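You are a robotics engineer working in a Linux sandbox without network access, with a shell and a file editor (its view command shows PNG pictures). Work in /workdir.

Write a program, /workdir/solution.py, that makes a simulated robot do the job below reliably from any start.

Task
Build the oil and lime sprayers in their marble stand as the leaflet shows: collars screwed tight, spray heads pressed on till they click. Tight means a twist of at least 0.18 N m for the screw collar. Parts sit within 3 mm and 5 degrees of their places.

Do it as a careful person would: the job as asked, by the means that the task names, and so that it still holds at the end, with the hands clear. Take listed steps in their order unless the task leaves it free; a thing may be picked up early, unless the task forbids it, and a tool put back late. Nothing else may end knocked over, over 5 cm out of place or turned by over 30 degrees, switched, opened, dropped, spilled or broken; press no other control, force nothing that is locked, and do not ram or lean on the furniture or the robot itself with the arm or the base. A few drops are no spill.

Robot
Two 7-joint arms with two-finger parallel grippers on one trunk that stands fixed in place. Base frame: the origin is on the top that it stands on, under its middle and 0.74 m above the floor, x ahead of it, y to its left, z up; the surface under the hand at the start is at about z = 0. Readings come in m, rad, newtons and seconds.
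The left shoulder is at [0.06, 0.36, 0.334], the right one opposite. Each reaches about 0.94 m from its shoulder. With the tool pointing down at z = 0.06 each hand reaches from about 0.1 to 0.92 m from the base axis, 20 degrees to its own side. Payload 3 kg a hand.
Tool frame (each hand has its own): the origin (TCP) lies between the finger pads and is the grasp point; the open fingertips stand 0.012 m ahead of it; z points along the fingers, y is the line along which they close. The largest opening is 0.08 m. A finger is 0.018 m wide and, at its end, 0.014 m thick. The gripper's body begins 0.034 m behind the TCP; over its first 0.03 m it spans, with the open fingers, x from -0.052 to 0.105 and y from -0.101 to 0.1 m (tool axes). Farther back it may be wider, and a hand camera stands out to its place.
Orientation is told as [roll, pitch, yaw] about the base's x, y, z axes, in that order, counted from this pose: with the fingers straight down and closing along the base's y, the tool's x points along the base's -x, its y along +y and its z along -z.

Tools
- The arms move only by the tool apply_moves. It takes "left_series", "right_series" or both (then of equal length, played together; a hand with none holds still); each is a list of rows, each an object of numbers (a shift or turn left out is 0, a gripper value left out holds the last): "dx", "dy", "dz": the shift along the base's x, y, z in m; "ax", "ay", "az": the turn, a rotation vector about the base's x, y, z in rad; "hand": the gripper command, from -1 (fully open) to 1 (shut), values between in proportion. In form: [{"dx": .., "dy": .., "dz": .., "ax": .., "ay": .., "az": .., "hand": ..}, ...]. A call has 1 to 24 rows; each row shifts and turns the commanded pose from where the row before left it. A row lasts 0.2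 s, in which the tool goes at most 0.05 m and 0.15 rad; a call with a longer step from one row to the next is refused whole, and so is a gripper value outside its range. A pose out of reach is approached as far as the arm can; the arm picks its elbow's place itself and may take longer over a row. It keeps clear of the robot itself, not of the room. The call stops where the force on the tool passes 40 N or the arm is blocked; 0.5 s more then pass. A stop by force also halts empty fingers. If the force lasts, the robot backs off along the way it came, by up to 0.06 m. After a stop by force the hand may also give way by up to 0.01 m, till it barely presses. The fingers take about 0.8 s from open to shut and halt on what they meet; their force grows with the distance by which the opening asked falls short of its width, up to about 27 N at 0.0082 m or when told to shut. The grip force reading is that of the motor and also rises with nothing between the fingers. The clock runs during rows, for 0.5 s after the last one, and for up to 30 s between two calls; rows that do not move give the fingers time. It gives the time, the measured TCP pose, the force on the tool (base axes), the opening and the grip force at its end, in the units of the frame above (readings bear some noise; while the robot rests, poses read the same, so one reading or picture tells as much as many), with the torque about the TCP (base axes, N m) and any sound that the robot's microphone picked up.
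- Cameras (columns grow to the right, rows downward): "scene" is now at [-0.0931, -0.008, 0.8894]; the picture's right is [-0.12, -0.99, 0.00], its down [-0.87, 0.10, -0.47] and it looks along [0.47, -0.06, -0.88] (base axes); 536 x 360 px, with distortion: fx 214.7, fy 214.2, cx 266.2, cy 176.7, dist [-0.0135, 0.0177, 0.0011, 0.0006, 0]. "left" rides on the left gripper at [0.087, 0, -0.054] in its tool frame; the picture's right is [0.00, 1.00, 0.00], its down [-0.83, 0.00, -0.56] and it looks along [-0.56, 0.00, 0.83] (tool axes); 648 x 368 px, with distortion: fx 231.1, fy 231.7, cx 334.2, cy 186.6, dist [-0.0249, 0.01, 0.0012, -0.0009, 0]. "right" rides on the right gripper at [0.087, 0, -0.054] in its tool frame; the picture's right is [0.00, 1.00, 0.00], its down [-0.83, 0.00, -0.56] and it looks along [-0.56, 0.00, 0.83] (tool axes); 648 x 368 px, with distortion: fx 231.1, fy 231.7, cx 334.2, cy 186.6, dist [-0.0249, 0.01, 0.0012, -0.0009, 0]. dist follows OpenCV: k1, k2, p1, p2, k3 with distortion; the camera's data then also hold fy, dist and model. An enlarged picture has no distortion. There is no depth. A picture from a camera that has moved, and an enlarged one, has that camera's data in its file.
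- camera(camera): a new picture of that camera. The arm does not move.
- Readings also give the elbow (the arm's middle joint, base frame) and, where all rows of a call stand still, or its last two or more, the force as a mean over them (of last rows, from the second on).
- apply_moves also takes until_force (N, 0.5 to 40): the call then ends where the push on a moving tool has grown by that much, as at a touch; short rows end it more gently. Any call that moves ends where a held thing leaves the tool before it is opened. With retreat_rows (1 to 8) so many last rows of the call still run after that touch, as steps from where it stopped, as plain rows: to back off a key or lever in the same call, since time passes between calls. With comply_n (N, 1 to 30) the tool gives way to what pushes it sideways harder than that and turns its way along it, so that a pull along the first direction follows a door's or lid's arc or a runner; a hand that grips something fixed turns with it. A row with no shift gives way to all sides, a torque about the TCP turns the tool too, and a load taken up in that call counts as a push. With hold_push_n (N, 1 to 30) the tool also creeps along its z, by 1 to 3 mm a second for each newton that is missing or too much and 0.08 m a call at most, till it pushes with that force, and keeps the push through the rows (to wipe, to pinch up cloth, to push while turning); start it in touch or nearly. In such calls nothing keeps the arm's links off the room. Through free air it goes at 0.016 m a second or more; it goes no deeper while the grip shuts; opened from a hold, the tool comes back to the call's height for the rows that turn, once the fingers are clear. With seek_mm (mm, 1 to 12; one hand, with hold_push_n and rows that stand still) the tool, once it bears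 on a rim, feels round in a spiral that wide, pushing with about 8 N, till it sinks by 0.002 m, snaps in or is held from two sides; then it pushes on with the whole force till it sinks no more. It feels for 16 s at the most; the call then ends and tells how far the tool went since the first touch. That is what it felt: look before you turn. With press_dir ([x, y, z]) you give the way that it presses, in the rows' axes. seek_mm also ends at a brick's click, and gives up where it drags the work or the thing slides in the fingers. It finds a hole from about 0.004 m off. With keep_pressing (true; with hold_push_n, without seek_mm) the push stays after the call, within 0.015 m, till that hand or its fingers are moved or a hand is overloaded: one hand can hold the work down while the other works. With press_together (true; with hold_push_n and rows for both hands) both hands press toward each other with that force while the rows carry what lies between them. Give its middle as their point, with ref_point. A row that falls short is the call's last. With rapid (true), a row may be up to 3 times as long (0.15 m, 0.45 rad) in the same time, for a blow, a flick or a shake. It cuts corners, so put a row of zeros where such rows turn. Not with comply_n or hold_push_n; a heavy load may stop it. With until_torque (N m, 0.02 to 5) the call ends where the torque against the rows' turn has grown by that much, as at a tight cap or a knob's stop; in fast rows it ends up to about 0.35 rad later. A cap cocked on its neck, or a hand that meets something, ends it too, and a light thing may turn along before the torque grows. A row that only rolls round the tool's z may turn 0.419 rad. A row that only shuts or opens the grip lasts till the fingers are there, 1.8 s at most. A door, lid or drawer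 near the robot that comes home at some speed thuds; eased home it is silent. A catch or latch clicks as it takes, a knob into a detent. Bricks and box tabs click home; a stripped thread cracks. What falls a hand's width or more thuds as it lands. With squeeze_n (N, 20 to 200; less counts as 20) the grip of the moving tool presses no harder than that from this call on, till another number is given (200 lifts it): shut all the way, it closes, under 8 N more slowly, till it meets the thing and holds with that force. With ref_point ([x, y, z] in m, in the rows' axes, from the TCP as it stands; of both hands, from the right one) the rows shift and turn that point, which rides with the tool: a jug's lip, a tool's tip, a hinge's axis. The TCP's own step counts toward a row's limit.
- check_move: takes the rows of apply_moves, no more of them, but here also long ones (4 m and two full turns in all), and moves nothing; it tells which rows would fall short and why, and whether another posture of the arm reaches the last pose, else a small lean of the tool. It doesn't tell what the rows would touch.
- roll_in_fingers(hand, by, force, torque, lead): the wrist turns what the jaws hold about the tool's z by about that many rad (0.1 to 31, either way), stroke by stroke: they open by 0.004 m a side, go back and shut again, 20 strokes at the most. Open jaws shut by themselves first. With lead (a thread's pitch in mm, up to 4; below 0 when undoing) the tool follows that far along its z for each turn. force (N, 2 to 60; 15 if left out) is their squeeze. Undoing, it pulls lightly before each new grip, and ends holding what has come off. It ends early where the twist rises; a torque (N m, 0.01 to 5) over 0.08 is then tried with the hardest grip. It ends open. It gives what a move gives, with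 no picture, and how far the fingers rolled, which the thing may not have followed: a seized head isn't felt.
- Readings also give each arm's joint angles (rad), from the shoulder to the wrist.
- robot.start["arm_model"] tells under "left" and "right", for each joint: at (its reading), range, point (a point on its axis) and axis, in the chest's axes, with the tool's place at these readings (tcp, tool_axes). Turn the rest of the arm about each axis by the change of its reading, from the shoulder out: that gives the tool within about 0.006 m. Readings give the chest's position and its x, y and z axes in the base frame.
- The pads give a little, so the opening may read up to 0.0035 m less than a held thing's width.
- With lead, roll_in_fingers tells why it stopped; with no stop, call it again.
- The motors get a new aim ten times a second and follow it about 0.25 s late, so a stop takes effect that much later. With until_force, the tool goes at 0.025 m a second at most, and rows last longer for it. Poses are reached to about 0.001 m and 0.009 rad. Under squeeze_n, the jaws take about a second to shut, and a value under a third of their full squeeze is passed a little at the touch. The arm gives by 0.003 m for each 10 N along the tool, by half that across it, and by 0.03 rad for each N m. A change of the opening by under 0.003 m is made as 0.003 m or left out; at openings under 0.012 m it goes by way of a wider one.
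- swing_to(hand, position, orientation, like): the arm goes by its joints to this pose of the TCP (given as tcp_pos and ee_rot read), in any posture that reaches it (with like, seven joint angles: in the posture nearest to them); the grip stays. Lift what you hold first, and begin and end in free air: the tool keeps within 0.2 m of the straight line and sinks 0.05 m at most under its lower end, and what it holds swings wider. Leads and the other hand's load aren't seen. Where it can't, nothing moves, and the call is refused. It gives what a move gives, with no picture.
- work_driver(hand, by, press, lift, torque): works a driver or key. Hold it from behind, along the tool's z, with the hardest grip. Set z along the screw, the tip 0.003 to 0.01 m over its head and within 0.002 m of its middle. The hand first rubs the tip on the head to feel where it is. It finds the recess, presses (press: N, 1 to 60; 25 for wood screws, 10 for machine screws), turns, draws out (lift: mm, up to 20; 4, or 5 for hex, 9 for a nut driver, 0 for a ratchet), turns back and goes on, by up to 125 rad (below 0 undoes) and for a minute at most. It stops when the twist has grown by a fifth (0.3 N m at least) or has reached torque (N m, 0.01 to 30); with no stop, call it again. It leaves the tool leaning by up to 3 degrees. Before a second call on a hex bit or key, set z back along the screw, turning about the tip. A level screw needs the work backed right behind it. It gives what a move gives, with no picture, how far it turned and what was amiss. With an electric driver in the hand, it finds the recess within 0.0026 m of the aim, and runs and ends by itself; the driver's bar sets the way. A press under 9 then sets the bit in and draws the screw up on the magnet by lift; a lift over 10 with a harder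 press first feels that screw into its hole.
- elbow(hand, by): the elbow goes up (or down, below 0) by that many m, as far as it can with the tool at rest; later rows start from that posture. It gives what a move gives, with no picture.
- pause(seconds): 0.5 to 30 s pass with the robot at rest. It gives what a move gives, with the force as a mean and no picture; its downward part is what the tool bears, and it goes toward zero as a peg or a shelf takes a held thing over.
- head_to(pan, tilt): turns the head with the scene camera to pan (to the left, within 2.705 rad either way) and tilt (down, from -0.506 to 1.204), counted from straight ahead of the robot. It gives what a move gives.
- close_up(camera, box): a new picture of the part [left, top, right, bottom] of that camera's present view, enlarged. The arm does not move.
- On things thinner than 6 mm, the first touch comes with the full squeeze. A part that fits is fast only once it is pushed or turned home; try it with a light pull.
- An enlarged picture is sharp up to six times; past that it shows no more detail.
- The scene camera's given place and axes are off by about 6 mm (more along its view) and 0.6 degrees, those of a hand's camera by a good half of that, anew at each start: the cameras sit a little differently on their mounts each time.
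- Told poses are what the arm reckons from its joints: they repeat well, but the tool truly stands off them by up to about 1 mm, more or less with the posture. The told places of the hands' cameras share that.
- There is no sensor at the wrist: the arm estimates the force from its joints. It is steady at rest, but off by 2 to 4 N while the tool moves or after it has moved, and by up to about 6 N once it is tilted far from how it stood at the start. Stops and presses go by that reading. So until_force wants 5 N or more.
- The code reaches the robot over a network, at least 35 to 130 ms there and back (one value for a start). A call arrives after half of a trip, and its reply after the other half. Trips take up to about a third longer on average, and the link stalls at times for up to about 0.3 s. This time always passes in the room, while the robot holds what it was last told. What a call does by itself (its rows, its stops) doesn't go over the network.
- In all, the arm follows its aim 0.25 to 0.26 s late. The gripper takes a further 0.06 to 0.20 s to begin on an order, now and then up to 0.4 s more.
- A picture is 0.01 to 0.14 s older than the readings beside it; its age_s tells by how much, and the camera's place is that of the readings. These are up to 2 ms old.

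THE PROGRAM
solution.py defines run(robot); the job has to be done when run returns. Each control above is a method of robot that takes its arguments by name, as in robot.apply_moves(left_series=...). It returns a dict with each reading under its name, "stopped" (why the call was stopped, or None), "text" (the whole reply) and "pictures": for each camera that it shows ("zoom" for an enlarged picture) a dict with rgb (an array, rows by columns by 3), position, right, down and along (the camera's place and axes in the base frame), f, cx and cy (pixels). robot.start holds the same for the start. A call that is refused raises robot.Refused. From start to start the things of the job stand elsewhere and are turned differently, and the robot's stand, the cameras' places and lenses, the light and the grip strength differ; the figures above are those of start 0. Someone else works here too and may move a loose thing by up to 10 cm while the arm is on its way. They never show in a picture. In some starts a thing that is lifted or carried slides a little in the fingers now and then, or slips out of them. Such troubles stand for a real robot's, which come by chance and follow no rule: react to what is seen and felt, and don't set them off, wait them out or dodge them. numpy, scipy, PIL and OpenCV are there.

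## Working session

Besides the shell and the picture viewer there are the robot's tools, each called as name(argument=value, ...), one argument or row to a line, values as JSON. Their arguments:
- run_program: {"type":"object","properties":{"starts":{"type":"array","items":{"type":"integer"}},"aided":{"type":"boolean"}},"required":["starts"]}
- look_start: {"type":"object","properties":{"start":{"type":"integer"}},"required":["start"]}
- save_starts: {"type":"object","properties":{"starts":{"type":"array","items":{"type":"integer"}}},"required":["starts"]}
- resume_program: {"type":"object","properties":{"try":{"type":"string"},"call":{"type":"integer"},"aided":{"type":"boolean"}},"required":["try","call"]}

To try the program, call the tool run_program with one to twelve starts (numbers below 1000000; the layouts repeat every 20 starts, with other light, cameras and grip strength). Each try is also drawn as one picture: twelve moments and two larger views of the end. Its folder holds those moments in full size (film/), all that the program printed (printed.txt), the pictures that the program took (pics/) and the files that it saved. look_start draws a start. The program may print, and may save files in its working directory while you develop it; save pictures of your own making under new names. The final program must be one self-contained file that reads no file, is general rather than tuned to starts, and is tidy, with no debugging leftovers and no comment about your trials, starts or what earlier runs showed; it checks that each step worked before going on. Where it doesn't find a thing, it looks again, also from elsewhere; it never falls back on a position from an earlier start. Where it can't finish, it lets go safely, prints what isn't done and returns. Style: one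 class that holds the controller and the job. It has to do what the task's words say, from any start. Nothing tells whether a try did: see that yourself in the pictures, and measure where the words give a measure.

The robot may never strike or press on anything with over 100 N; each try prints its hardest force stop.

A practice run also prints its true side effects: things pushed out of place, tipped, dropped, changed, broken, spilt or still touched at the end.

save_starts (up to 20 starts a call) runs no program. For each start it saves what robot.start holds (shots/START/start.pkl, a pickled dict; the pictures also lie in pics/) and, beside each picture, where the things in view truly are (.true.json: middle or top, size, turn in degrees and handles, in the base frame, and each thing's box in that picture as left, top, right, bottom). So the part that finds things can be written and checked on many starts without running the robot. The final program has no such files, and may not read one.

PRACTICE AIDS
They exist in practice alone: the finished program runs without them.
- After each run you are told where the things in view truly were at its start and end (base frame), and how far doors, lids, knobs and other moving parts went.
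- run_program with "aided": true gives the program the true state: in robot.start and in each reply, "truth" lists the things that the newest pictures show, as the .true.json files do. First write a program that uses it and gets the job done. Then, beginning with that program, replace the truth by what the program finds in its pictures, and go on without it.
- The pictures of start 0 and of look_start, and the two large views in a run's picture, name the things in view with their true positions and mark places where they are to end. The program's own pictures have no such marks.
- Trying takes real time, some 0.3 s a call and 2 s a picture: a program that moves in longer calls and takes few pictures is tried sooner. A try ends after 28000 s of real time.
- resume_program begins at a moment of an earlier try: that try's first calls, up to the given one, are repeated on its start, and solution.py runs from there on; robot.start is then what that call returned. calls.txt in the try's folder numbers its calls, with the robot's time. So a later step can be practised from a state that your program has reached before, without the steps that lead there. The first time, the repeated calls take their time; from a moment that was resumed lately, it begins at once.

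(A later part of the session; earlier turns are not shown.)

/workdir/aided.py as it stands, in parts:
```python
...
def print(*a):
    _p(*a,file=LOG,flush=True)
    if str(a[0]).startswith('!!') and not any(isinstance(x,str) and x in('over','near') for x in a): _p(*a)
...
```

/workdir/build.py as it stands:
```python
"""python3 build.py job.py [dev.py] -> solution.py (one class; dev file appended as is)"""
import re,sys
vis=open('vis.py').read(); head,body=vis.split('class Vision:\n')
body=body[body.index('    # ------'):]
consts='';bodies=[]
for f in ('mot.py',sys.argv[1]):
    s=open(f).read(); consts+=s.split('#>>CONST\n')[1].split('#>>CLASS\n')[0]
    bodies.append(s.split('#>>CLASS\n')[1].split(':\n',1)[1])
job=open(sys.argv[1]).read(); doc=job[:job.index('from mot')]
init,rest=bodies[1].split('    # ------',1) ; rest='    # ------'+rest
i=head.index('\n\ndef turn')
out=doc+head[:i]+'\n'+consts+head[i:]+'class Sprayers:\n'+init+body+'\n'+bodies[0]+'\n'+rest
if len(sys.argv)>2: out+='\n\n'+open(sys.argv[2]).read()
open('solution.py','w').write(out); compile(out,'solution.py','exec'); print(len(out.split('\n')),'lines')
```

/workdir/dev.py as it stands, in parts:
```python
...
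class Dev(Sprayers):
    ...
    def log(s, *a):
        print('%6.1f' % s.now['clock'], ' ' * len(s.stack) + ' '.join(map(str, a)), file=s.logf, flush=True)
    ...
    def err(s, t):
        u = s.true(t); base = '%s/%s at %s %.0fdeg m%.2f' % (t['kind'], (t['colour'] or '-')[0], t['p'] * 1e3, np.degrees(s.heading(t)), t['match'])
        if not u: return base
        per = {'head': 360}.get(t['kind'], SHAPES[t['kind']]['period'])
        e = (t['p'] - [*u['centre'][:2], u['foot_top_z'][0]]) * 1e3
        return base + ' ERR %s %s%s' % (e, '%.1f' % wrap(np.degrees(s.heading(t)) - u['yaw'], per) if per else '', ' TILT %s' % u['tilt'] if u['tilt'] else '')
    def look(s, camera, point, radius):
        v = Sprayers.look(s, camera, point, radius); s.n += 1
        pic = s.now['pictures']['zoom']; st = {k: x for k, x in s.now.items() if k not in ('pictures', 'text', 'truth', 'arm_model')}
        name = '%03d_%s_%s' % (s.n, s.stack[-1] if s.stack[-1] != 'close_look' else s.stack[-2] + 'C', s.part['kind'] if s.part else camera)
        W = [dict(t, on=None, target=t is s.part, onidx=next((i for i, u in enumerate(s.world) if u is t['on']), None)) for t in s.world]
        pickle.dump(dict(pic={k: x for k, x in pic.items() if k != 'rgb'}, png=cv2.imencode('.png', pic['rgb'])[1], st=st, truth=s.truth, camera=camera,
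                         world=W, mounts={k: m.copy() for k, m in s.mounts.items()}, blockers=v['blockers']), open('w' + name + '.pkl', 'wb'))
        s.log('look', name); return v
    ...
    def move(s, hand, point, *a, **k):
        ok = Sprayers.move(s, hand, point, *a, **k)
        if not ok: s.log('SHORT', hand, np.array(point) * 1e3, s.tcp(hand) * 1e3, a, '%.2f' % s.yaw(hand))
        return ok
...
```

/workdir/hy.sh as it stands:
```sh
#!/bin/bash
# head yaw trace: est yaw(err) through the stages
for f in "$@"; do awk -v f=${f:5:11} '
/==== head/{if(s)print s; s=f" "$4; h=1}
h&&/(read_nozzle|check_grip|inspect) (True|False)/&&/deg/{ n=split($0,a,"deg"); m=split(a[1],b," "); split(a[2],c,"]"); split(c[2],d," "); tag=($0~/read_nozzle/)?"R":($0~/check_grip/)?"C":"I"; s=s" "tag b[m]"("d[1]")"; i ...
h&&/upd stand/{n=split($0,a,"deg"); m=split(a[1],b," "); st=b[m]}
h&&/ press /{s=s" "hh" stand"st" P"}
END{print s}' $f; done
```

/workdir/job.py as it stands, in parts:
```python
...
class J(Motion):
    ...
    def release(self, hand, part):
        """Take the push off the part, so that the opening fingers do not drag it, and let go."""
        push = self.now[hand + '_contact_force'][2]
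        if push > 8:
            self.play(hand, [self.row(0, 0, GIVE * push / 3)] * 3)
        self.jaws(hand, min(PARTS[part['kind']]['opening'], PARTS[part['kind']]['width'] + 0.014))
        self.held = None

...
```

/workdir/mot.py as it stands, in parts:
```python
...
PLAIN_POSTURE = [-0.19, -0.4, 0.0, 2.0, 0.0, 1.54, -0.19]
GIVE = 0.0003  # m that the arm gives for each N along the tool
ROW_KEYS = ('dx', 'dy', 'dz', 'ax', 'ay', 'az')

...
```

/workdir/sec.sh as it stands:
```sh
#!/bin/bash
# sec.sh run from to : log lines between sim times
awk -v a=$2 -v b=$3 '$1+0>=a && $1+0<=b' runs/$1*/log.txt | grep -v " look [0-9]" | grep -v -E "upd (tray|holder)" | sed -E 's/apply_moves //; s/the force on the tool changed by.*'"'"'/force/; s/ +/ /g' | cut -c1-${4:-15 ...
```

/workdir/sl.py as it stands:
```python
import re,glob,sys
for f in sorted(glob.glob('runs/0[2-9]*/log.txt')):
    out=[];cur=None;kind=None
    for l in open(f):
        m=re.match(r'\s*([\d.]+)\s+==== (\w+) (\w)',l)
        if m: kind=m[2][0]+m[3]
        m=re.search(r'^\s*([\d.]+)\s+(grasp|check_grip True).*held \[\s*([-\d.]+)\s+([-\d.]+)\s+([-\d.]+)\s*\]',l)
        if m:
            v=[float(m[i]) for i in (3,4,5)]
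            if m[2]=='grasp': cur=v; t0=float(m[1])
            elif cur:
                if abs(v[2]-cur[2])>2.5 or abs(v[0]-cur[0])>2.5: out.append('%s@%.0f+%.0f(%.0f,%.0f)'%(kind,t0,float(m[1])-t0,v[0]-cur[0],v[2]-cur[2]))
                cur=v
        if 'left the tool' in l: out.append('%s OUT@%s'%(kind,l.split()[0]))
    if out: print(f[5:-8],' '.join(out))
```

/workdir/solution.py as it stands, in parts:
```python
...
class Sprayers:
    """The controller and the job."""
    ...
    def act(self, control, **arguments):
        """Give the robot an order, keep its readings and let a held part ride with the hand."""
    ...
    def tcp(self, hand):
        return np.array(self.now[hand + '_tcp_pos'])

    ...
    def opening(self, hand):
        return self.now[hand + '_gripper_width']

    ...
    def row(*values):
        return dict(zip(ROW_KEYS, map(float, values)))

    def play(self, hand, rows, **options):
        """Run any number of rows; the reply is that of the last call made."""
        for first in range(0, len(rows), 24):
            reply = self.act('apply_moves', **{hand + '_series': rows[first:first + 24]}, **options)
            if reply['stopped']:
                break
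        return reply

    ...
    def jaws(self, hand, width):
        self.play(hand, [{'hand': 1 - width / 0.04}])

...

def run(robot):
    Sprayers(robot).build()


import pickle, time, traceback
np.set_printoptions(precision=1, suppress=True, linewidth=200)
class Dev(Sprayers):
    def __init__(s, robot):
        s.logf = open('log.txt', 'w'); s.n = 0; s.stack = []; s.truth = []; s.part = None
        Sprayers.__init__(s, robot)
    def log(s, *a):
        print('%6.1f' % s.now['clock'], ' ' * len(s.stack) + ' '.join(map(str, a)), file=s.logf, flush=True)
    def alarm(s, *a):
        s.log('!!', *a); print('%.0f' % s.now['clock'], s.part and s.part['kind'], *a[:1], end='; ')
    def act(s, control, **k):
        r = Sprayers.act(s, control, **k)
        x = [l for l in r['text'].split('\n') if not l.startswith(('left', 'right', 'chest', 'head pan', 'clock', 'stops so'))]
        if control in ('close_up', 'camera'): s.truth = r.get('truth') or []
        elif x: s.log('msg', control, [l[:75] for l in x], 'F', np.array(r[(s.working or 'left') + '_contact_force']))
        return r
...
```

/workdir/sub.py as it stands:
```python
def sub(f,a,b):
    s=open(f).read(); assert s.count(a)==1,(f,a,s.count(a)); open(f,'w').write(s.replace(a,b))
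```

run_program(
  starts=[95,1017,93,2044,2069,2063,2028,2004,2092,1000],
  aided=true,
)

```text
start 95: the program ran to its end; ended at 630 s after 325 calls; force stops 0; side effects: none; picture: runs/045_start95/film.png
truly, at the start (base frame, m): marble stand middle [0.358, 0.031, 0.015], turned -128.0 degrees; oil sprayer bottle middle [0.365, 0.27, 0.056], turned -90.0 degrees; spray pump middle [0.357, -0.17, 0.074], turned -90.0 degrees; lime juice bottle middle [0.365, 0.18, 0.056], turned -90.0 degrees; spray pump middle [0.357, -0.242, 0.074], turned -90.0 degrees; screw collar middle [0.267, -0.166, 0.012], turned -90.0 degrees; screw collar middle [0.267, -0.246, 0.012], turned -90.0 degrees; sprayer leaflet middle [0.577, 0.04, 0.133], turned -89.0 degrees; grey tray middle [0.325, 0.225, 0.007], turned -90.0 degrees; pump holder middle [0.357, -0.206, 0.056], turned -90.0 degrees; orange napkin middle [0.464, -0.425, 0.019], its own corners [[0.526, -0.39, 0.018], [0.559, -0.511, 0.021], [0.444, -0.545, 0.001], [0.387, -0.32, 0.001]], 38% lying open
truly, at the end (base frame, m): marble stand middle [0.356, 0.031, 0.015], turned -130.0 degrees; oil sprayer bottle middle [0.38, 0.06, 0.06], turned 51.0 degrees; spray pump middle [0.38, 0.06, 0.079], turned -46.0 degrees; lime juice bottle middle [0.332, 0.003, 0.06], turned -130.0 degrees; spray pump middle [0.333, 0.003, 0.079], turned -131.0 degrees; screw collar middle [0.38, 0.06, 0.109], turned 161.0 degrees; yellow spray head middle [0.38, 0.06, 0.139], turned -131.0 degrees; screw collar middle [0.332, 0.003, 0.109], turned -119.0 degrees; green spray head middle [0.333, 0.003, 0.139], turned -131.0 degrees

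start 1017: the program ran to its end; ended at 693 s after 366 calls; force stops 1, the hardest at 40 N; side effects: none; picture: runs/045_start1017/film.png
truly, at the start (base frame, m): marble stand middle [0.294, -0.011, 0.015], turned -169.0 degrees; oil sprayer bottle middle [0.299, 0.22, 0.056], turned -88.0 degrees; spray pump middle [0.32, -0.219, 0.074], turned -90.0 degrees; lime juice bottle middle [0.302, 0.13, 0.056], turned -88.0 degrees; spray pump middle [0.32, -0.291, 0.074], turned -90.0 degrees; screw collar middle [0.23, -0.215, 0.012], turned -90.0 degrees; yellow spray head middle [0.214, 0.132, 0.013], turned -88.0 degrees; screw collar middle [0.23, -0.295, 0.012], turned -90.0 degrees; green spray head middle [0.211, 0.212, 0.013], turned -88.0 degrees; sprayer leaflet middle [0.527, -0.118, 0.133], turned -91.0 degrees; pump holder middle [0.32, -0.255, 0.056], turned -90.0 degrees; black tray middle [0.275, -0.255, 0.007], turned -90.0 degrees; orange napkin middle [0.414, -0.475, 0.019], its own corners [[0.476, -0.44, 0.018], [0.509, -0.561, 0.021], [0.394, -0.595, 0.001], [0.337, -0.37, 0.001]], 38% lying open; grey tray middle [0.26, 0.174, 0.007], turned -88.0 degrees
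truly, at the end (base frame, m): marble stand middle [0.294, -0.014, 0.015], turned -168.0 degrees; oil sprayer bottle middle [0.33, -0.006, 0.06], turned -79.0 degrees; spray pump middle [0.257, -0.023, 0.079], turned -77.0 degrees; lime juice bottle middle [0.258, -0.023, 0.06], turned -79.0 degrees; screw collar middle [0.33, -0.006, 0.109], turned 119.0 degrees; yellow spray head middle [0.33, -0.006, 0.139], turned -168.0 degrees; screw collar middle [0.258, -0.023, 0.109], turned -69.0 degrees; green spray head middle [0.257, -0.023, 0.139], turned -169.0 degrees
142 bottle check_grip; 142 bottle carry;

start 93: the program ran to its end; ended at 791 s after 536 calls; force stops 0; side effects: none; picture: runs/045_start93/film.png
truly, at the start (base frame, m): marble stand middle [0.27, 0.07, 0.015], turned 167.0 degrees; oil sprayer bottle middle [0.315, 0.32, 0.056], turned -90.0 degrees; spray pump middle [0.317, -0.111, 0.074], turned -94.0 degrees; lime juice bottle middle [0.315, 0.23, 0.056], turned -90.0 degrees; spray pump middle [0.312, -0.182, 0.074], turned -94.0 degrees; screw collar middle [0.228, -0.1, 0.012], turned -94.0 degrees; yellow spray head middle [0.227, 0.235, 0.013], turned -90.0 degrees; screw collar middle [0.222, -0.18, 0.012], turned -94.0 degrees; green spray head middle [0.227, 0.315, 0.013], turned -90.0 degrees; sprayer leaflet middle [0.524, 0.064, 0.133], turned -86.0 degrees; pump holder middle [0.315, -0.146, 0.056], turned -94.0 degrees; grey tray middle [0.275, 0.275, 0.007], turned -90.0 degrees; black tray middle [0.27, -0.143, 0.007], turned -94.0 degrees
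truly, at the end (base frame, m): marble stand middle [0.267, 0.065, 0.015], turned 166.0 degrees; oil sprayer bottle middle [0.303, 0.056, 0.06], turned -14.0 degrees; spray pump middle [0.231, 0.073, 0.079], turned -102.0 degrees; lime juice bottle middle [0.231, 0.074, 0.06], turned -104.0 degrees; screw collar middle [0.303, 0.056, 0.109], turned 92.0 degrees; yellow spray head middle [0.303, 0.055, 0.139], turned 167.0 degrees; screw collar middle [0.231, 0.074, 0.109], turned -111.0 degrees; green spray head middle [0.231, 0.073, 0.139], turned 169.0 degrees
581 head inspect; 693 head make_fast; 696 head inspect; 727 head inspect; 753 head inspect;

start 2044: the program ran to its end; ended at 678 s after 391 calls; force stops 0; side effects: none; picture: runs/045_start2044/film.png
truly, at the start (base frame, m): marble stand middle [0.28, -0.024, 0.015], turned 99.0 degrees; oil sprayer bottle middle [0.315, 0.22, 0.056], turned -90.0 degrees; spray pump middle [0.303, -0.195, 0.074], turned -73.0 degrees; lime juice bottle middle [0.315, 0.13, 0.056], turned -90.0 degrees; spray pump middle [0.325, -0.264, 0.074], turned -73.0 degrees; screw collar middle [0.216, -0.217, 0.012], turned -73.0 degrees; screw collar middle [0.24, -0.294, 0.012], turned -73.0 degrees; sprayer leaflet middle [0.521, -0.009, 0.133], turned -89.0 degrees; pump holder middle [0.314, -0.229, 0.056], turned -73.0 degrees; grey tray middle [0.275, 0.175, 0.007], turned -90.0 degrees; orange napkin middle [0.414, -0.475, 0.019], its own corners [[0.477, -0.44, 0.018], [0.509, -0.561, 0.021], [0.394, -0.595, 0.001], [0.337, -0.37, 0.001]], 38% lying open; black tray middle [0.271, -0.242, 0.007], turned -73.0 degrees
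truly, at the end (base frame, m): marble stand middle [0.28, -0.024, 0.015], turned 98.0 degrees; oil sprayer bottle middle [0.286, -0.06, 0.06], turned -83.0 degrees; lime juice bottle middle [0.274, 0.013, 0.06], turned -82.0 degrees; spray pump middle [0.274, 0.013, 0.079], turned -170.0 degrees; screw collar middle [0.286, -0.06, 0.109], turned -63.0 degrees; yellow spray head middle [0.286, -0.06, 0.139], turned 98.0 degrees; screw collar middle [0.274, 0.013, 0.109], turned -153.0 degrees; green spray head middle [0.274, 0.013, 0.139], turned 97.0 degrees
572 head inspect;

start 2069: the program ran to its end; ended at 618 s after 347 calls; force stops 0; side effects: none; picture: runs/045_start2069/film.png
truly, at the start (base frame, m): marble stand middle [0.371, -0.003, 0.015], turned 68.0 degrees; oil sprayer bottle middle [0.361, 0.256, 0.056], turned -88.0 degrees; spray pump middle [0.37, -0.169, 0.074], turned -90.0 degrees; lime juice bottle middle [0.364, 0.166, 0.056], turned -88.0 degrees; spray pump middle [0.37, -0.241, 0.074], turned -90.0 degrees; screw collar middle [0.28, -0.165, 0.012], turned -90.0 degrees; yellow spray head middle [0.275, 0.168, 0.013], turned -88.0 degrees; screw collar middle [0.28, -0.245, 0.012], turned -90.0 degrees; green spray head middle [0.273, 0.248, 0.013], turned -88.0 degrees; sprayer leaflet middle [0.564, -0.004, 0.133], turned -88.0 degrees; grey tray middle [0.322, 0.21, 0.007], turned -88.0 degrees; orange napkin middle [0.464, -0.425, 0.019], its own corners [[0.526, -0.39, 0.018], [0.559, -0.511, 0.021], [0.444, -0.545, 0.001], [0.387, -0.32, 0.001]], 38% lying open; pump holder middle [0.37, -0.205, 0.056], turned -90.0 degrees
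truly, at the end (base frame, m): marble stand middle [0.375, -0.005, 0.015], turned 59.0 degrees; oil sprayer bottle middle [0.356, -0.037, 0.06], turned -121.0 degrees; spray pump middle [0.355, -0.037, 0.079], turned -30.0 degrees; lime juice bottle middle [0.394, 0.027, 0.06], turned -121.0 degrees; spray pump middle [0.394, 0.027, 0.079], turned -121.0 degrees; screw collar middle [0.394, 0.027, 0.109], turned -169.0 degrees; yellow spray head middle [0.355, -0.037, 0.139], turned 59.0 degrees; screw collar middle [0.356, -0.037, 0.109], turned -122.0 degrees; green spray head middle [0.394, 0.027, 0.139], turned 59.0 degrees
490 head look_round;

start 2063: the program ran to its end; ended at 679 s after 353 calls; force stops 2, the hardest at 40 N; side effects: none; picture: runs/045_start2063/film.png
truly, at the start (base frame, m): marble stand middle [0.327, -0.002, 0.015], turned -156.0 degrees; oil sprayer bottle middle [0.365, 0.238, 0.056], turned -95.0 degrees; spray pump middle [0.36, -0.162, 0.074], turned -83.0 degrees; lime juice bottle middle [0.357, 0.148, 0.056], turned -95.0 degrees; spray pump middle [0.369, -0.233, 0.074], turned -83.0 degrees; screw collar middle [0.27, -0.169, 0.012], turned -83.0 degrees; yellow spray head middle [0.27, 0.16, 0.013], turned -95.0 degrees; screw collar middle [0.28, -0.248, 0.012], turned -83.0 degrees; green spray head middle [0.277, 0.24, 0.013], turned -95.0 degrees; sprayer leaflet middle [0.559, -0.058, 0.133], turned -94.0 degrees; pump holder middle [0.364, -0.198, 0.056], turned -83.0 degrees; orange napkin middle [0.464, -0.425, 0.019], its own corners [[0.526, -0.39, 0.018], [0.559, -0.511, 0.021], [0.444, -0.545, 0.001], [0.387, -0.32, 0.001]], 38% lying open; black tray middle [0.319, -0.203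, 0.007], turned -83.0 degrees; grey tray middle [0.321, 0.196, 0.007], turned -95.0 degrees
truly, at the end (base frame, m): marble stand middle [0.326, -0.001, 0.015], turned -156.0 degrees; oil sprayer bottle middle [0.36, 0.014, 0.06], turned 22.0 degrees; spray pump middle [0.36, 0.013, 0.079], turned -65.0 degrees; lime juice bottle middle [0.293, -0.015, 0.06], turned -156.0 degrees; spray pump middle [0.292, -0.015, 0.079], turned -70.0 degrees; screw collar middle [0.36, 0.014, 0.109], turned 132.0 degrees; yellow spray head middle [0.36, 0.013, 0.139], turned -156.0 degrees; screw collar middle [0.293, -0.015, 0.109], turned -53.0 degrees; green spray head middle [0.292, -0.015, 0.139], turned -157.0 degrees
563 head look_round;

start 2028: the program ran to its end; ended at 594 s after 339 calls; force stops 0; side effects: none; picture: runs/045_start2028/film.png
truly, at the start (base frame, m): marble stand middle [0.352, 0.016, 0.015], turned -74.0 degrees; oil sprayer bottle middle [0.365, 0.27, 0.056], turned -90.0 degrees; spray pump middle [0.372, -0.152, 0.074], turned -91.0 degrees; lime juice bottle middle [0.365, 0.18, 0.056], turned -90.0 degrees; spray pump middle [0.37, -0.224, 0.074], turned -91.0 degrees; screw collar middle [0.282, -0.145, 0.012], turned -91.0 degrees; screw collar middle [0.28, -0.225, 0.012], turned -91.0 degrees; green spray head middle [0.277, 0.265, 0.013], turned -90.0 degrees; sprayer leaflet middle [0.574, 0.094, 0.133], turned -87.0 degrees; pump holder middle [0.371, -0.188, 0.056], turned -91.0 degrees; black tray middle [0.326, -0.186, 0.007], turned -91.0 degrees; grey tray middle [0.325, 0.225, 0.007], turned -90.0 degrees; orange napkin middle [0.464, -0.425, 0.019], its own corners [[0.526, -0.39, 0.018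], [0.559, -0.511, 0.021], [0.444, -0.545, 0.001], [0.387, -0.32, 0.001]], 38% lying open
truly, at the end (base frame, m): marble stand middle [0.352, 0.016, 0.015], turned -74.0 degrees; oil sprayer bottle middle [0.342, 0.052, 0.06], turned -163.0 degrees; spray pump middle [0.342, 0.052, 0.079], turned -76.0 degrees; lime juice bottle middle [0.363, -0.02, 0.06], turned -73.0 degrees; spray pump middle [0.363, -0.02, 0.079], turned -171.0 degrees; screw collar middle [0.342, 0.052, 0.109], turned -140.0 degrees; yellow spray head middle [0.342, 0.052, 0.139], turned -73.0 degrees; screw collar middle [0.363, -0.02, 0.109], turned -111.0 degrees; green spray head middle [0.363, -0.02, 0.139], turned -76.0 degrees

start 2004: the program ran to its end; ended at 638 s after 384 calls; force stops 0; side effects: none; picture: runs/045_start2004/film.png
truly, at the start (base frame, m): marble stand middle [0.28, -0.024, 0.015], turned 99.0 degrees; oil sprayer bottle middle [0.315, 0.22, 0.056], turned -90.0 degrees; spray pump middle [0.303, -0.195, 0.074], turned -73.0 degrees; lime juice bottle middle [0.315, 0.13, 0.056], turned -90.0 degrees; spray pump middle [0.325, -0.264, 0.074], turned -73.0 degrees; screw collar middle [0.216, -0.217, 0.012], turned -73.0 degrees; yellow spray head middle [0.227, 0.135, 0.013], turned -90.0 degrees; screw collar middle [0.24, -0.294, 0.012], turned -73.0 degrees; green spray head middle [0.227, 0.215, 0.013], turned -90.0 degrees; sprayer leaflet middle [0.521, -0.009, 0.133], turned -89.0 degrees; pump holder middle [0.314, -0.229, 0.056], turned -73.0 degrees; grey tray middle [0.275, 0.175, 0.007], turned -90.0 degrees; orange napkin middle [0.414, -0.475, 0.019], its own corners [[0.477, -0.44, 0.018], [0.509, -0.561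, 0.021], [0.394, -0.595, 0.001], [0.337, -0.37, 0.001]], 38% lying open; black tray middle [0.271, -0.242, 0.007], turned -73.0 degrees
truly, at the end (base frame, m): marble stand middle [0.281, -0.021, 0.015], turned 94.0 degrees; oil sprayer bottle middle [0.284, -0.058, 0.06], turned -85.0 degrees; lime juice bottle middle [0.278, 0.016, 0.06], turned -86.0 degrees; spray pump middle [0.278, 0.016, 0.079], turned -174.0 degrees; screw collar middle [0.278, 0.016, 0.109], turned -178.0 degrees; yellow spray head middle [0.283, -0.058, 0.139], turned 94.0 degrees; screw collar middle [0.284, -0.058, 0.109], turned -68.0 degrees; green spray head middle [0.278, 0.016, 0.139], turned 93.0 degrees
382 collar look_round; 407 collar make_fast; 410 collar inspect;

start 2092: the program ran to its end; ended at 614 s after 321 calls; force stops 0; side effects: none; picture: runs/045_start2092/film.png
truly, at the start (base frame, m): marble stand middle [0.314, -0.088, 0.015], turned 52.0 degrees; oil sprayer bottle middle [0.365, 0.17, 0.056], turned -90.0 degrees; spray pump middle [0.363, -0.265, 0.074], turned -92.0 degrees; lime juice bottle middle [0.365, 0.08, 0.056], turned -90.0 degrees; spray pump middle [0.36, -0.337, 0.074], turned -92.0 degrees; screw collar middle [0.273, -0.257, 0.012], turned -92.0 degrees; yellow spray head middle [0.277, 0.085, 0.013], turned -90.0 degrees; screw collar middle [0.27, -0.337, 0.012], turned -92.0 degrees; green spray head middle [0.277, 0.165, 0.013], turned -90.0 degrees; sprayer leaflet middle [0.559, -0.018, 0.133], turned -92.0 degrees; pump holder middle [0.361, -0.301, 0.056], turned -92.0 degrees; orange napkin middle [0.464, -0.525, 0.019], its own corners [[0.526, -0.49, 0.018], [0.559, -0.611, 0.021],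 [0.444, -0.645, 0.001], [0.387, -0.42, 0.001]], 38% lying open; black tray middle [0.317, -0.299, 0.007], turned -92.0 degrees
truly, at the end (base frame, m): marble stand middle [0.314, -0.088, 0.015], turned 51.0 degrees; oil sprayer bottle middle [0.291, -0.118, 0.06], turned -39.0 degrees; lime juice bottle middle [0.337, -0.06, 0.06], turned -129.0 degrees; spray pump middle [0.337, -0.06, 0.079], turned -39.0 degrees; screw collar middle [0.337, -0.06, 0.109], turned 160.0 degrees; yellow spray head middle [0.291, -0.117, 0.139], turned 51.0 degrees; screw collar middle [0.291, -0.118, 0.109], turned -129.0 degrees; green spray head middle [0.337, -0.06, 0.139], turned 51.0 degrees

start 1000: the program ran to its end; ended at 679 s after 386 calls; force stops 0; side effects: none; picture: runs/045_start1000/film.png
truly, at the start (base frame, m): marble stand middle [0.35, -0.095, 0.015], turned -141.0 degrees; oil sprayer bottle middle [0.365, 0.17, 0.056], turned -90.0 degrees; spray pump middle [0.358, -0.26, 0.074], turned -81.0 degrees; lime juice bottle middle [0.365, 0.08, 0.056], turned -90.0 degrees; spray pump middle [0.369, -0.331, 0.074], turned -81.0 degrees; screw collar middle [0.269, -0.27, 0.012], turned -81.0 degrees; yellow spray head middle [0.277, 0.085, 0.013], turned -90.0 degrees; screw collar middle [0.281, -0.349, 0.012], turned -81.0 degrees; green spray head middle [0.277, 0.165, 0.013], turned -90.0 degrees; pump holder middle [0.364, -0.295, 0.056], turned -81.0 degrees; sprayer leaflet middle [0.566, -0.146, 0.133], turned -87.0 degrees; black tray middle [0.319, -0.302, 0.007], turned -81.0 degrees; orange napkin middle [0.464, -0.525, 0.019], its own corners [[0.527, -0.49, 0.018], [0.559, -0.611, 0.021], [0.444, -0.645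, 0.001], [0.387, -0.42, 0.001]], 38% lying open; grey tray middle [0.325, 0.125, 0.007], turned -90.0 degrees
truly, at the end (base frame, m): marble stand middle [0.35, -0.095, 0.015], turned -141.0 degrees; oil sprayer bottle middle [0.379, -0.072, 0.06], turned -140.0 degrees; spray pump middle [0.379, -0.072, 0.079], turned -78.0 degrees; lime juice bottle middle [0.322, -0.118, 0.06], turned -51.0 degrees; spray pump middle [0.322, -0.119, 0.079], turned -143.0 degrees; screw collar middle [0.322, -0.118, 0.109], turned -118.0 degrees; yellow spray head middle [0.379, -0.072, 0.139], turned -140.0 degrees; screw collar middle [0.379, -0.072, 0.109], turned 133.0 degrees; green spray head middle [0.322, -0.119, 0.139], turned -141.0 degrees
520 head look_round; 648 head inspect;
```

```bash
cd /workdir; for r in 1017 2063; do echo == $r; grep -n -B4 -A3 -E "msg.*(40|passe|blocked|backs|backed)" runs/045_start$r/log.txt | grep -v " look [0-9]" | sed -E 's/ +/ /g' | cut -c1-200 | head -30; done; grep -h msg runs/045*/log.txt | sed -E 's/^ *[0-9.]+ +//; s/F \[.*//; s/[0-9]+\.[0-9]+/X/g; s/[0-9]+/N/g' | sort | uniq -c | sort -rn | cut -c1-200; bash hy.sh runs/045*/log.txt | cut -c5-200 | sed -E 's/ +/ /g'
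```

```text
== 1017
312- 659.9 insert True foot [257.7 -23.7 131.9]
313- 663.9 msg apply_moves ['heard: snap'] F [-3.4 -2.7 26.4]
314- 663.9 press True foot [258. -22.1 126.5]
315- 663.9 make_fast True 
316: 664.8 msg apply_moves ['stopped in row 2 (right hand): the force on the tool passed its limit at 40'] F [-0.5 1.4 2.3]
318- 669.1 upd stand/- at [294.4 -14.4 0. ] -167deg m0.67 ERR [ 0.4 -0.4 0. ] 0.7
== 2063
277- 598.4 insert True foot [360.8 12. 132. ]
278- 602.4 msg apply_moves ['heard: snap'] F [-2.7 -5.9 25.8]
279- 602.4 press True foot [361.6 12.9 128.3]
280- 602.4 make_fast True 
281: 603.3 msg apply_moves ['stopped in row 2 (right hand): the force on the tool passed its limit at 40'] F [ 1.1 -0.9 2.5]
283- 608.1 upd stand/- at [326.2 -1.6 0. ] -157deg m0.79 ERR [0.2 0.4 0. ] -0.6
--
319- 657.9 insert True foot [292.7 -15.8 131.4]
320- 661.9 msg apply_moves ['heard: snap'] F [-2.3 -6.4 26.7]
321- 661.9 press True foot [293.7 -14.8 127.7]
322- 661.9 make_fast True 
323: 662.8 msg apply_moves ['stopped in row 2 (right hand): the force on the tool passed its limit at 40'] F [ 1.3 -0.2 0.5]
325- 667.1 upd stand/- at [326.7 -1.9 0. ] -157deg m0.65 ERR [ 0.7 -0.9 0. ] -0.8
     37 msg apply_moves ['stopped in row N (left hand): the force on the tool changed by as much as '] 
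     21 msg apply_moves ['stopped in row N (right hand): the force on the tool changed by as much as'] 
     20 msg roll_in_fingers ['fingers rolled: X', 'strokes: N', 'stopped: the twist at the wrist rose to the torque asked for'] 
     20 msg apply_moves ['stopped in row N (right hand): the force on the tool changed by as much as '] 
     19 msg apply_moves ['heard: snap'] 
      8 msg roll_in_fingers ['fingers rolled: X', 'strokes: N'] 
      4 msg apply_moves ['the left tool went since the first touch: [-X, X, -X]', 'stopped in row N (left hand): it sank and bears again, or is held from two '] 
      3 msg apply_moves ['stopped in row N (right hand): the force on the tool passed its limit at N'] 
      2 msg apply_moves ['the left tool went since the first touch: [-X, X, -X]'] 
      2 msg apply_moves ['the left tool went since the first touch: [-X, -X, -X]', 'stopped in row N (left hand): it sank and bears again, or is held from two '] 
      2 msg apply_moves ['stopped in row N (left hand): the force on the tool changed by as much as w'] 
      1 msg apply_moves ['the right tool went since the first touch: [X, X, -X]', 'stopped in row N (right hand): it sank and bears again, or is held from two'] 
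      1 msg apply_moves ['the right tool went since the first touch: [X, -X, X]'] 
      1 msg apply_moves ['the right tool went since the first touch: [-X, -X, X]'] 
      1 msg apply_moves ['the right tool went since the first touch: [-X, -X, -X]'] 
      1 msg apply_moves ['the right tool went since the first touch: [-X, -X, -X]', 'heard: snap', 'stopped in row N (right hand): it sank and bears again, or is held from two'] 
      1 msg apply_moves ['the left tool went since the first touch: [-X, -X, -X]'] 
      1 msg apply_moves ['stopped in row N (right hand): the held thing left the tool; the commanded '] 
start10 yellow R-90(0.0) R-90(0.0) C-90(0.0) C-140(-0.2) [ -0.8 -0.2 -14.4] stand-141 P R-140(-0.2) I-140(-0.2)
start10 green R-90(-0.5) C-90(16.5) C-149(7.8) C-141(8.2) [ 0.2 0.3 -14.7] stand-141 P R-146(-0.1) I-146(-0.1) R-146(-0.4) [ 0.2 0.3 -14.7] stand-141 P R-141(-0.1) I-141(-0.1)
start10 yellow R-88(0.0) C-88(-0.0) C-167(1.6) [ 0.7 -0.1 -16.4] stand-167 P R-168(0.2) I-168(0.2)
start10 green R-87(1.0) C-87(1.0) C-168(0.5) [ 0.4 0.3 -14.4] stand-167 P R-169(0.1) I-169(0.1)
start20 yellow R-90(0.0) C-90(-0.0) C93(-0.7) [ 0.3 0.5 -15.1] stand94 P R95(0.5) I95(0.5)
start20 green R-90(0.5) C-89(0.5) C93(0.5) [ 0.3 0.4 -14.8] stand94 P R93(0.1) I93(0.1)
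start20 yellow R-90(0.0) C-90(0.1) C-73(0.2) [ 0.2 0.5 -14.2] stand-73 P R-73(-0.0) I-73(-0.0)
start20 green R-90(0.5) C-90(0.5) C-73(0.6) [ 0.6 0.4 -15. ] stand-74 P R-76(0.2) I-76(0.2)
start20 yellow R-90(-0.5) C-90(-1.3) C98(-1.9) [ 0. 0.2 -15. ] stand99 P R107(0.7) I107(0.7) R106(0.2) [ 0. 0.2 -15. ] stand98 P R98(0.3) I98(0.3)
start20 green R-90(-0.5) C-90(-0.4) C98(-0.6) C98(-0.6) [ -0.5 0.3 -14.3] stand98 P R97(-0.1) I97(-0.1)
start20 yellow R-95(0.0) R-86(0.0) C-86(0.1) C-156(-0.2) [ -0.2 -0.3 -14.5] stand-157 P R-156(-0.2) I-156(-0.2)
start20 green R-96(-0.5) C-96(-0.5) C-156(-1.1) [ -0.2 -0.1 -15.1] stand-157 P R-157(-0.3) I-157(-0.3)
start20 yellow R-89(-1.0) R-86(-0.5) C-85(-0.5) C59(-1.0) C60(-0.5) [ -0.5 0.1 -15.2] stand59 P R58(-0.6) I58(-0.6)
start20 green R-88(-0.5) C-89(-0.5) C59(0.1) [ -0.4 -0.2 -15.6] stand59 P R58(-0.7) I58(-0.7)
start20 yellow R-90(-0.5) C-90(-0.4) C51(-0.6) [ 0.2 0. -14.8] stand51 P R50(-0.8) I50(-0.8)
start20 green R-90(-0.5) C-90(-0.5) C51(-0.3) [ 0.3 0.1 -14.9] stand51 P R51(0.3) I51(0.3)
start93 yellow R-90(0.0) C-90(0.0) C166(-3.6) [ -1. 0.8 -14.8] stand166 P R171(0.4) I171(0.4) R171(0.5) [ -1. 0.8 -14.8] stand166 P R168(0.6) I168(0.6)
start93 green R-90(0.0) C-90(-0.2) C166(0.4) I166(-3.7) R171(1.1) [ -3.3 0.2 -16.4] stand166 P R171(0.5) I171(0.5) R171(0.1) [ -3.3 0.2 -16.4] stand166 P R169(0.3) I169(0.3) R169(-0.2) [ -3.3
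start95 yellow R-90(0.5) C-89(0.5) C-130(0.9) [ -0.1 0. -13.7] stand-130 P R-131(0.4) I-131(0.4)
start95 green R-90(0.0) C-90(0.0) C-130(0.0) [ -0.1 0.4 -13.9] stand-130 P R-130(0.6) I-130(0.6)
```

```bash
cd /workdir && cp solution.py sol_dev.bak && grep -E " (59[89]|60[0-5])\.[0-9] s" runs/045_start2063/calls.txt; python3 - <<'EOF'
src=open('sol_dev.bak').read()
src=src[:src.index('import pickle, time, traceback')]
src+='''
def run(robot):
    np.set_printoptions(precision=1,suppress=True)
    s=Sprayers(robot); h='right'
    def p(n): print(n,'%.1f'%s.now['clock'],s.tcp(h)*1e3,np.degrees(s.now['right_ee_rot']),np.array(s.now['right_contact_force']),'%.1f'%(s.opening(h)*1e3),s.now.get('stopped'))
    def y():
        s.act('close_up',camera=h,box=[200,100,450,300]); print('   yaw',[u['yaw'] for u in s.now['truth'] if 'yellow' in u['name']])
    p('start'); y()
    s.act('pause',seconds=1); p('pause')
    s.play(h,[{}]*2); p('still')
    for k in range(4):
        s.play(h,[s.row(0,0,0.002)]); p('up2')
    y(); s.jaws(h,0.032); p('open'); y()
    s.play(h,[{}]*2); p('still')
'''
open('solution.py','w').write(src)
EOF
```

```text
293 598.4 s apply_moves
294 599.4 s apply_moves
295 602.4 s apply_moves
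296 603.3 s apply_moves
297 604.7 s apply_moves
```

resume_program(
  try="045_start2063",
  call=295,
  aided=true,
)

```text
start 2063: the program ran to its end; ended at 611 s after 11 calls; force stops 0; side effects: none; picture: runs/046_start2063/film.png
truly, at the start (base frame, m): marble stand middle [0.327, -0.002, 0.015], turned -156.0 degrees; oil sprayer bottle middle [0.365, 0.238, 0.056], turned -95.0 degrees; spray pump middle [0.36, -0.162, 0.074], turned -83.0 degrees; lime juice bottle middle [0.357, 0.148, 0.056], turned -95.0 degrees; spray pump middle [0.369, -0.233, 0.074], turned -83.0 degrees; screw collar middle [0.27, -0.169, 0.012], turned -83.0 degrees; yellow spray head middle [0.27, 0.16, 0.013], turned -95.0 degrees; screw collar middle [0.28, -0.248, 0.012], turned -83.0 degrees; green spray head middle [0.277, 0.24, 0.013], turned -95.0 degrees; sprayer leaflet middle [0.559, -0.058, 0.133], turned -94.0 degrees; pump holder middle [0.364, -0.198, 0.056], turned -83.0 degrees; orange napkin middle [0.464, -0.425, 0.019], its own corners [[0.526, -0.39, 0.018], [0.559, -0.511, 0.021], [0.444, -0.545, 0.001], [0.387, -0.32, 0.001]], 38% lying open; black tray middle [0.319, -0.203, 0.007], turned -83.0 degrees; grey tray middle [0.321, 0.196, 0.007], turned -95.0 degrees
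truly, at the end (base frame, m): marble stand middle [0.326, -0.001, 0.015], turned -156.0 degrees; oil sprayer bottle middle [0.361, 0.013, 0.06], turned 22.0 degrees; spray pump middle [0.361, 0.013, 0.079], turned -65.0 degrees; lime juice bottle middle [0.293, -0.015, 0.06], turned -157.0 degrees; spray pump middle [0.292, -0.016, 0.079], turned -70.0 degrees; screw collar middle [0.361, 0.013, 0.109], turned 132.0 degrees; yellow spray head middle [0.361, 0.013, 0.139], turned -156.0 degrees; screw collar middle [0.293, -0.015, 0.109], turned -53.0 degrees; green spray head middle [0.277, 0.24, 0.013], turned -95.0 degrees; sprayer leaflet middle [0.559, -0.058, 0.133], turned -94.0 degrees; grey tray middle [0.321, 0.196, 0.007], turned -95.0 degrees; pump holder middle [0.364, -0.198, 0.056], turned -83.0 degrees; black tray middle [0.319, -0.203, 0.007], turned -83.0 degrees
start 602.4 [361.7  13.2 142.9] [-0.1 -0.2 -6.5] [-2.7 -5.9 25.8] 18.0 None
   yaw [-156.0]
pause 604.1 [361.7  13.3 142.9] [-0.1 -0.2 -6.5] [-2.7 -5.8 25.8] 18.0 None
still 605.1 [361.7  13.3 142.9] [-0.1 -0.2 -6.5] [-2.8 -5.5 25.8] 18.0 None
up2 605.9 [361.4  13.  142.9] [ 0.  -0.2 -6.5] [-1.6 -2.5 21.3] 18.0 None
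up2 606.7 [361.3  13.1 142.9] [-0.1 -0.2 -6.5] [-0.9 -3.  17.5] 18.0 None
up2 607.5 [361.2  13.  142.9] [-0.1 -0.2 -6.5] [ 0.  -2.2 12.9] 18.0 None
up2 608.4 [361.3  13.  142.9] [-0.1 -0.1 -6.5] [-0.5 -0.2  8.2] 18.0 None
   yaw [-156.0]
open 610.3 [361.2  12.9 142.8] [-0.1 -0.2 -6.5] [ 0.3 -0.4  0.3] 32.2 None
   yaw [-156.0]
still 611.4 [361.2  12.9 142.9] [-0.1 -0.2 -6.5] [ 0.3 -0.4  0.4] 32.2 None
```

```bash
cd /workdir && python3 - <<'EOF'
from sub import sub
sub('job.py','''        """Take the push off the part, so that the opening fingers do not drag it, and let go."""
        push = self.now[hand + '_contact_force'][2]
        if push > 8:
            self.play(hand, [self.row(0, 0, GIVE * push / 3)] * 3)
''','')
sub('mot.py',"GIVE = 0.0003  # m that the arm gives for each N along the tool\n","")
EOF
bash sec.sh 045_start1017 100 175 130 | grep -v -E "upd (head|pump|stand|collar)"; bash sec.sh 045_start2044 545 573 150| grep -v -E "upd (bottle|stand|collar)"; sed -i "s/runs\/0\[2-9\]\*/runs\/'+sys.argv[1]+'*/" sl.py; python3 sl.py 045
```

```text
 107.3 msg ['stopped in row 13 (right hand): force] F [ 2.1 -0.5 -2. ]
 107.3 insert True foot [331.2 -5.2 8.4]
 107.3 make_fast True 
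 111.5 upd bottle/y at [331.3 -5.6 8.4] 12deg m0.71 ERR [ 1.3 -0.6 0.4] 1.0
 111.5 inspect True bottle/y at [331.3 -5.6 8. ] 12deg m0.71 ERR [ 1.3 -0.6 0. ] 1.0
 111.5 ==== bottle green
 123.1 park right 1.35 0.01
 123.1 plan right 0.04 lean 0.00 h 0.0725
 127.9 upd bottle/g at [302.2 129.7 4. ] 2deg m0.71 ERR [ 0.2 -0.3 0. ] 0.3
 127.9 look_round True 
 127.9 plan right 0.04 lean 0.00 h 0.0725
 130.7 upd bottle/g at [302.5 130. 4. ] 2deg m0.75 ERR [ 0.5 -0. 0. ] 0.4
 140.2 grasp held [ 0.6 -0.4 -72.1] w 43.9
 141.5 msg ['stopped in row 5 (right hand): the held thing left the tool; the commanded '] F [ 0.7 0. -0.8]
 141.5 SHORT right [302. 130.4 242.5] [301.8 129.8 139.2] () 0.04
 141.5 !! check_grip False bottle/g at [302.7 129.6 67.1] 3deg m0.75 ERR [ 0.7 -0.4 63.1] 0.6 held [ 0.6 -0.4 -72.1] w 17.0
 141.5 !! carry False 
 141.5 plan right 0.05 lean 0.00 h 0.0725
 144.0 upd bottle/g at [300.9 129.8 4. ] 3deg m0.70 ERR [-0.1 -0.2 0. ] 0.4
 144.0 look_round True 
 144.0 plan right 0.06 lean 0.00 h 0.0725
 146.8 upd bottle/g at [301.3 129.9 4. ] 3deg m0.76 ERR [ 0.3 -0.1 0. ] 0.5
 157.4 grasp held [ -0.2 1.1 -72.2] w 43.9
 160.4 check_grip True bottle/g at [300.8 129.1 171.3] 4deg m0.64 ERR [-0.2 0.1 0.3] 0.8 held [ -0.9 0.1 -71.9] w 43.9
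 163.1 check_grip True bottle/g at [257.9 -19.5 170.1] 11deg m0.69 ERR [ 0.9 -0.5 0.1] 0.2 held [ -0.7 0.1 -72.4] w 43.9
 163.1 carry True 
 167.9 msg ['stopped in row 5 (right hand): force] F [ 2.2 -0.2 1.1]
 167.9 check_grip True bottle/g at [258.9 -18.5 27. ] 12deg m0.76 ERR [-0.1 -0.5 -0. ] 0.6 held [ -0.5 -0.2 -72.1] w 43.9
 551.7 check_grip True head/y at [284.8 -58.8 169.5] 98deg m0.84 ERR [-0.2 0.2 0.5] -1.9 held [ 0. 0.2 -15. ] w 18.3
 551.7 carry True 
 554.2 upd pump/y at [285.5 -60.2 18. ] -7deg m0.51 ERR [ 0.5 -0.2 0. ] 
 560.8 msg ['stopped in row 8 (right hand): force] F [1.6 0. 1.2]
 560.8 insert True foot [285.2 -60.2 131.5]
 564.8 msg ['heard: snap'] F [ 0.8 -5.2 26. ]
 564.8 press True foot [286.3 -59.3 128.2]
 564.8 make_fast True 
 570.8 upd head/y at [284.8 -59.9 129.9] 98deg m0.88 ERR [-1.2 0.1 -0.1] -7.8
 572.5 upd head/y at [285. -59.7 130. ] 98deg m0.88 ERR [-1. 0.3 0. ] -7.8
 572.5 read_nozzle True head/y at [285. -59.7 130. ] 107deg m0.88 ERR [-1. 0.3 0. ] 0.7
 572.5 !! inspect False head/y at [285. -59.7 130. ] 107deg m0.88 ERR [-1. 0.3 0. ] 0.7
 572.5 plan right 3.43 lean 0.00 h 0.0150
045_start1000 pg@195+6(3,-2)
045_start1017 bg OUT@141.5
```

```bash
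cd /workdir && python3 - <<'EOF'
d=open('dev.py').read()
d=d.replace("def run(robot):\n    d = Dev(robot)",'''class Drop(Dev):
    def carry(s, hand, part):
        if part['kind'] != 'bottle' and not part.get('dropped'):
            part['dropped'] = True
            s.move(hand, s.tcp(hand) + [0, 0, np.random.uniform(0.03, 0.06)], step=0.02)
            s.jaws(hand, s.opening(hand) + 0.006); s.play(hand, [s.row(0, 0, 0.015)] * 2); s.jaws(hand, 0)
            s.stack.append('drop'); s.look(hand, part['p'] * [1, 1, 0], 0.12); s.stack.pop(); s.log('DROPPED', s.err(part))
        return Dev.carry(s, hand, part)
def run(robot):
    d = Drop(robot)''')
open('dev_d.py','w').write(d)
EOF
python3 build.py job.py dev_d.py
```

```text
1247 lines
```

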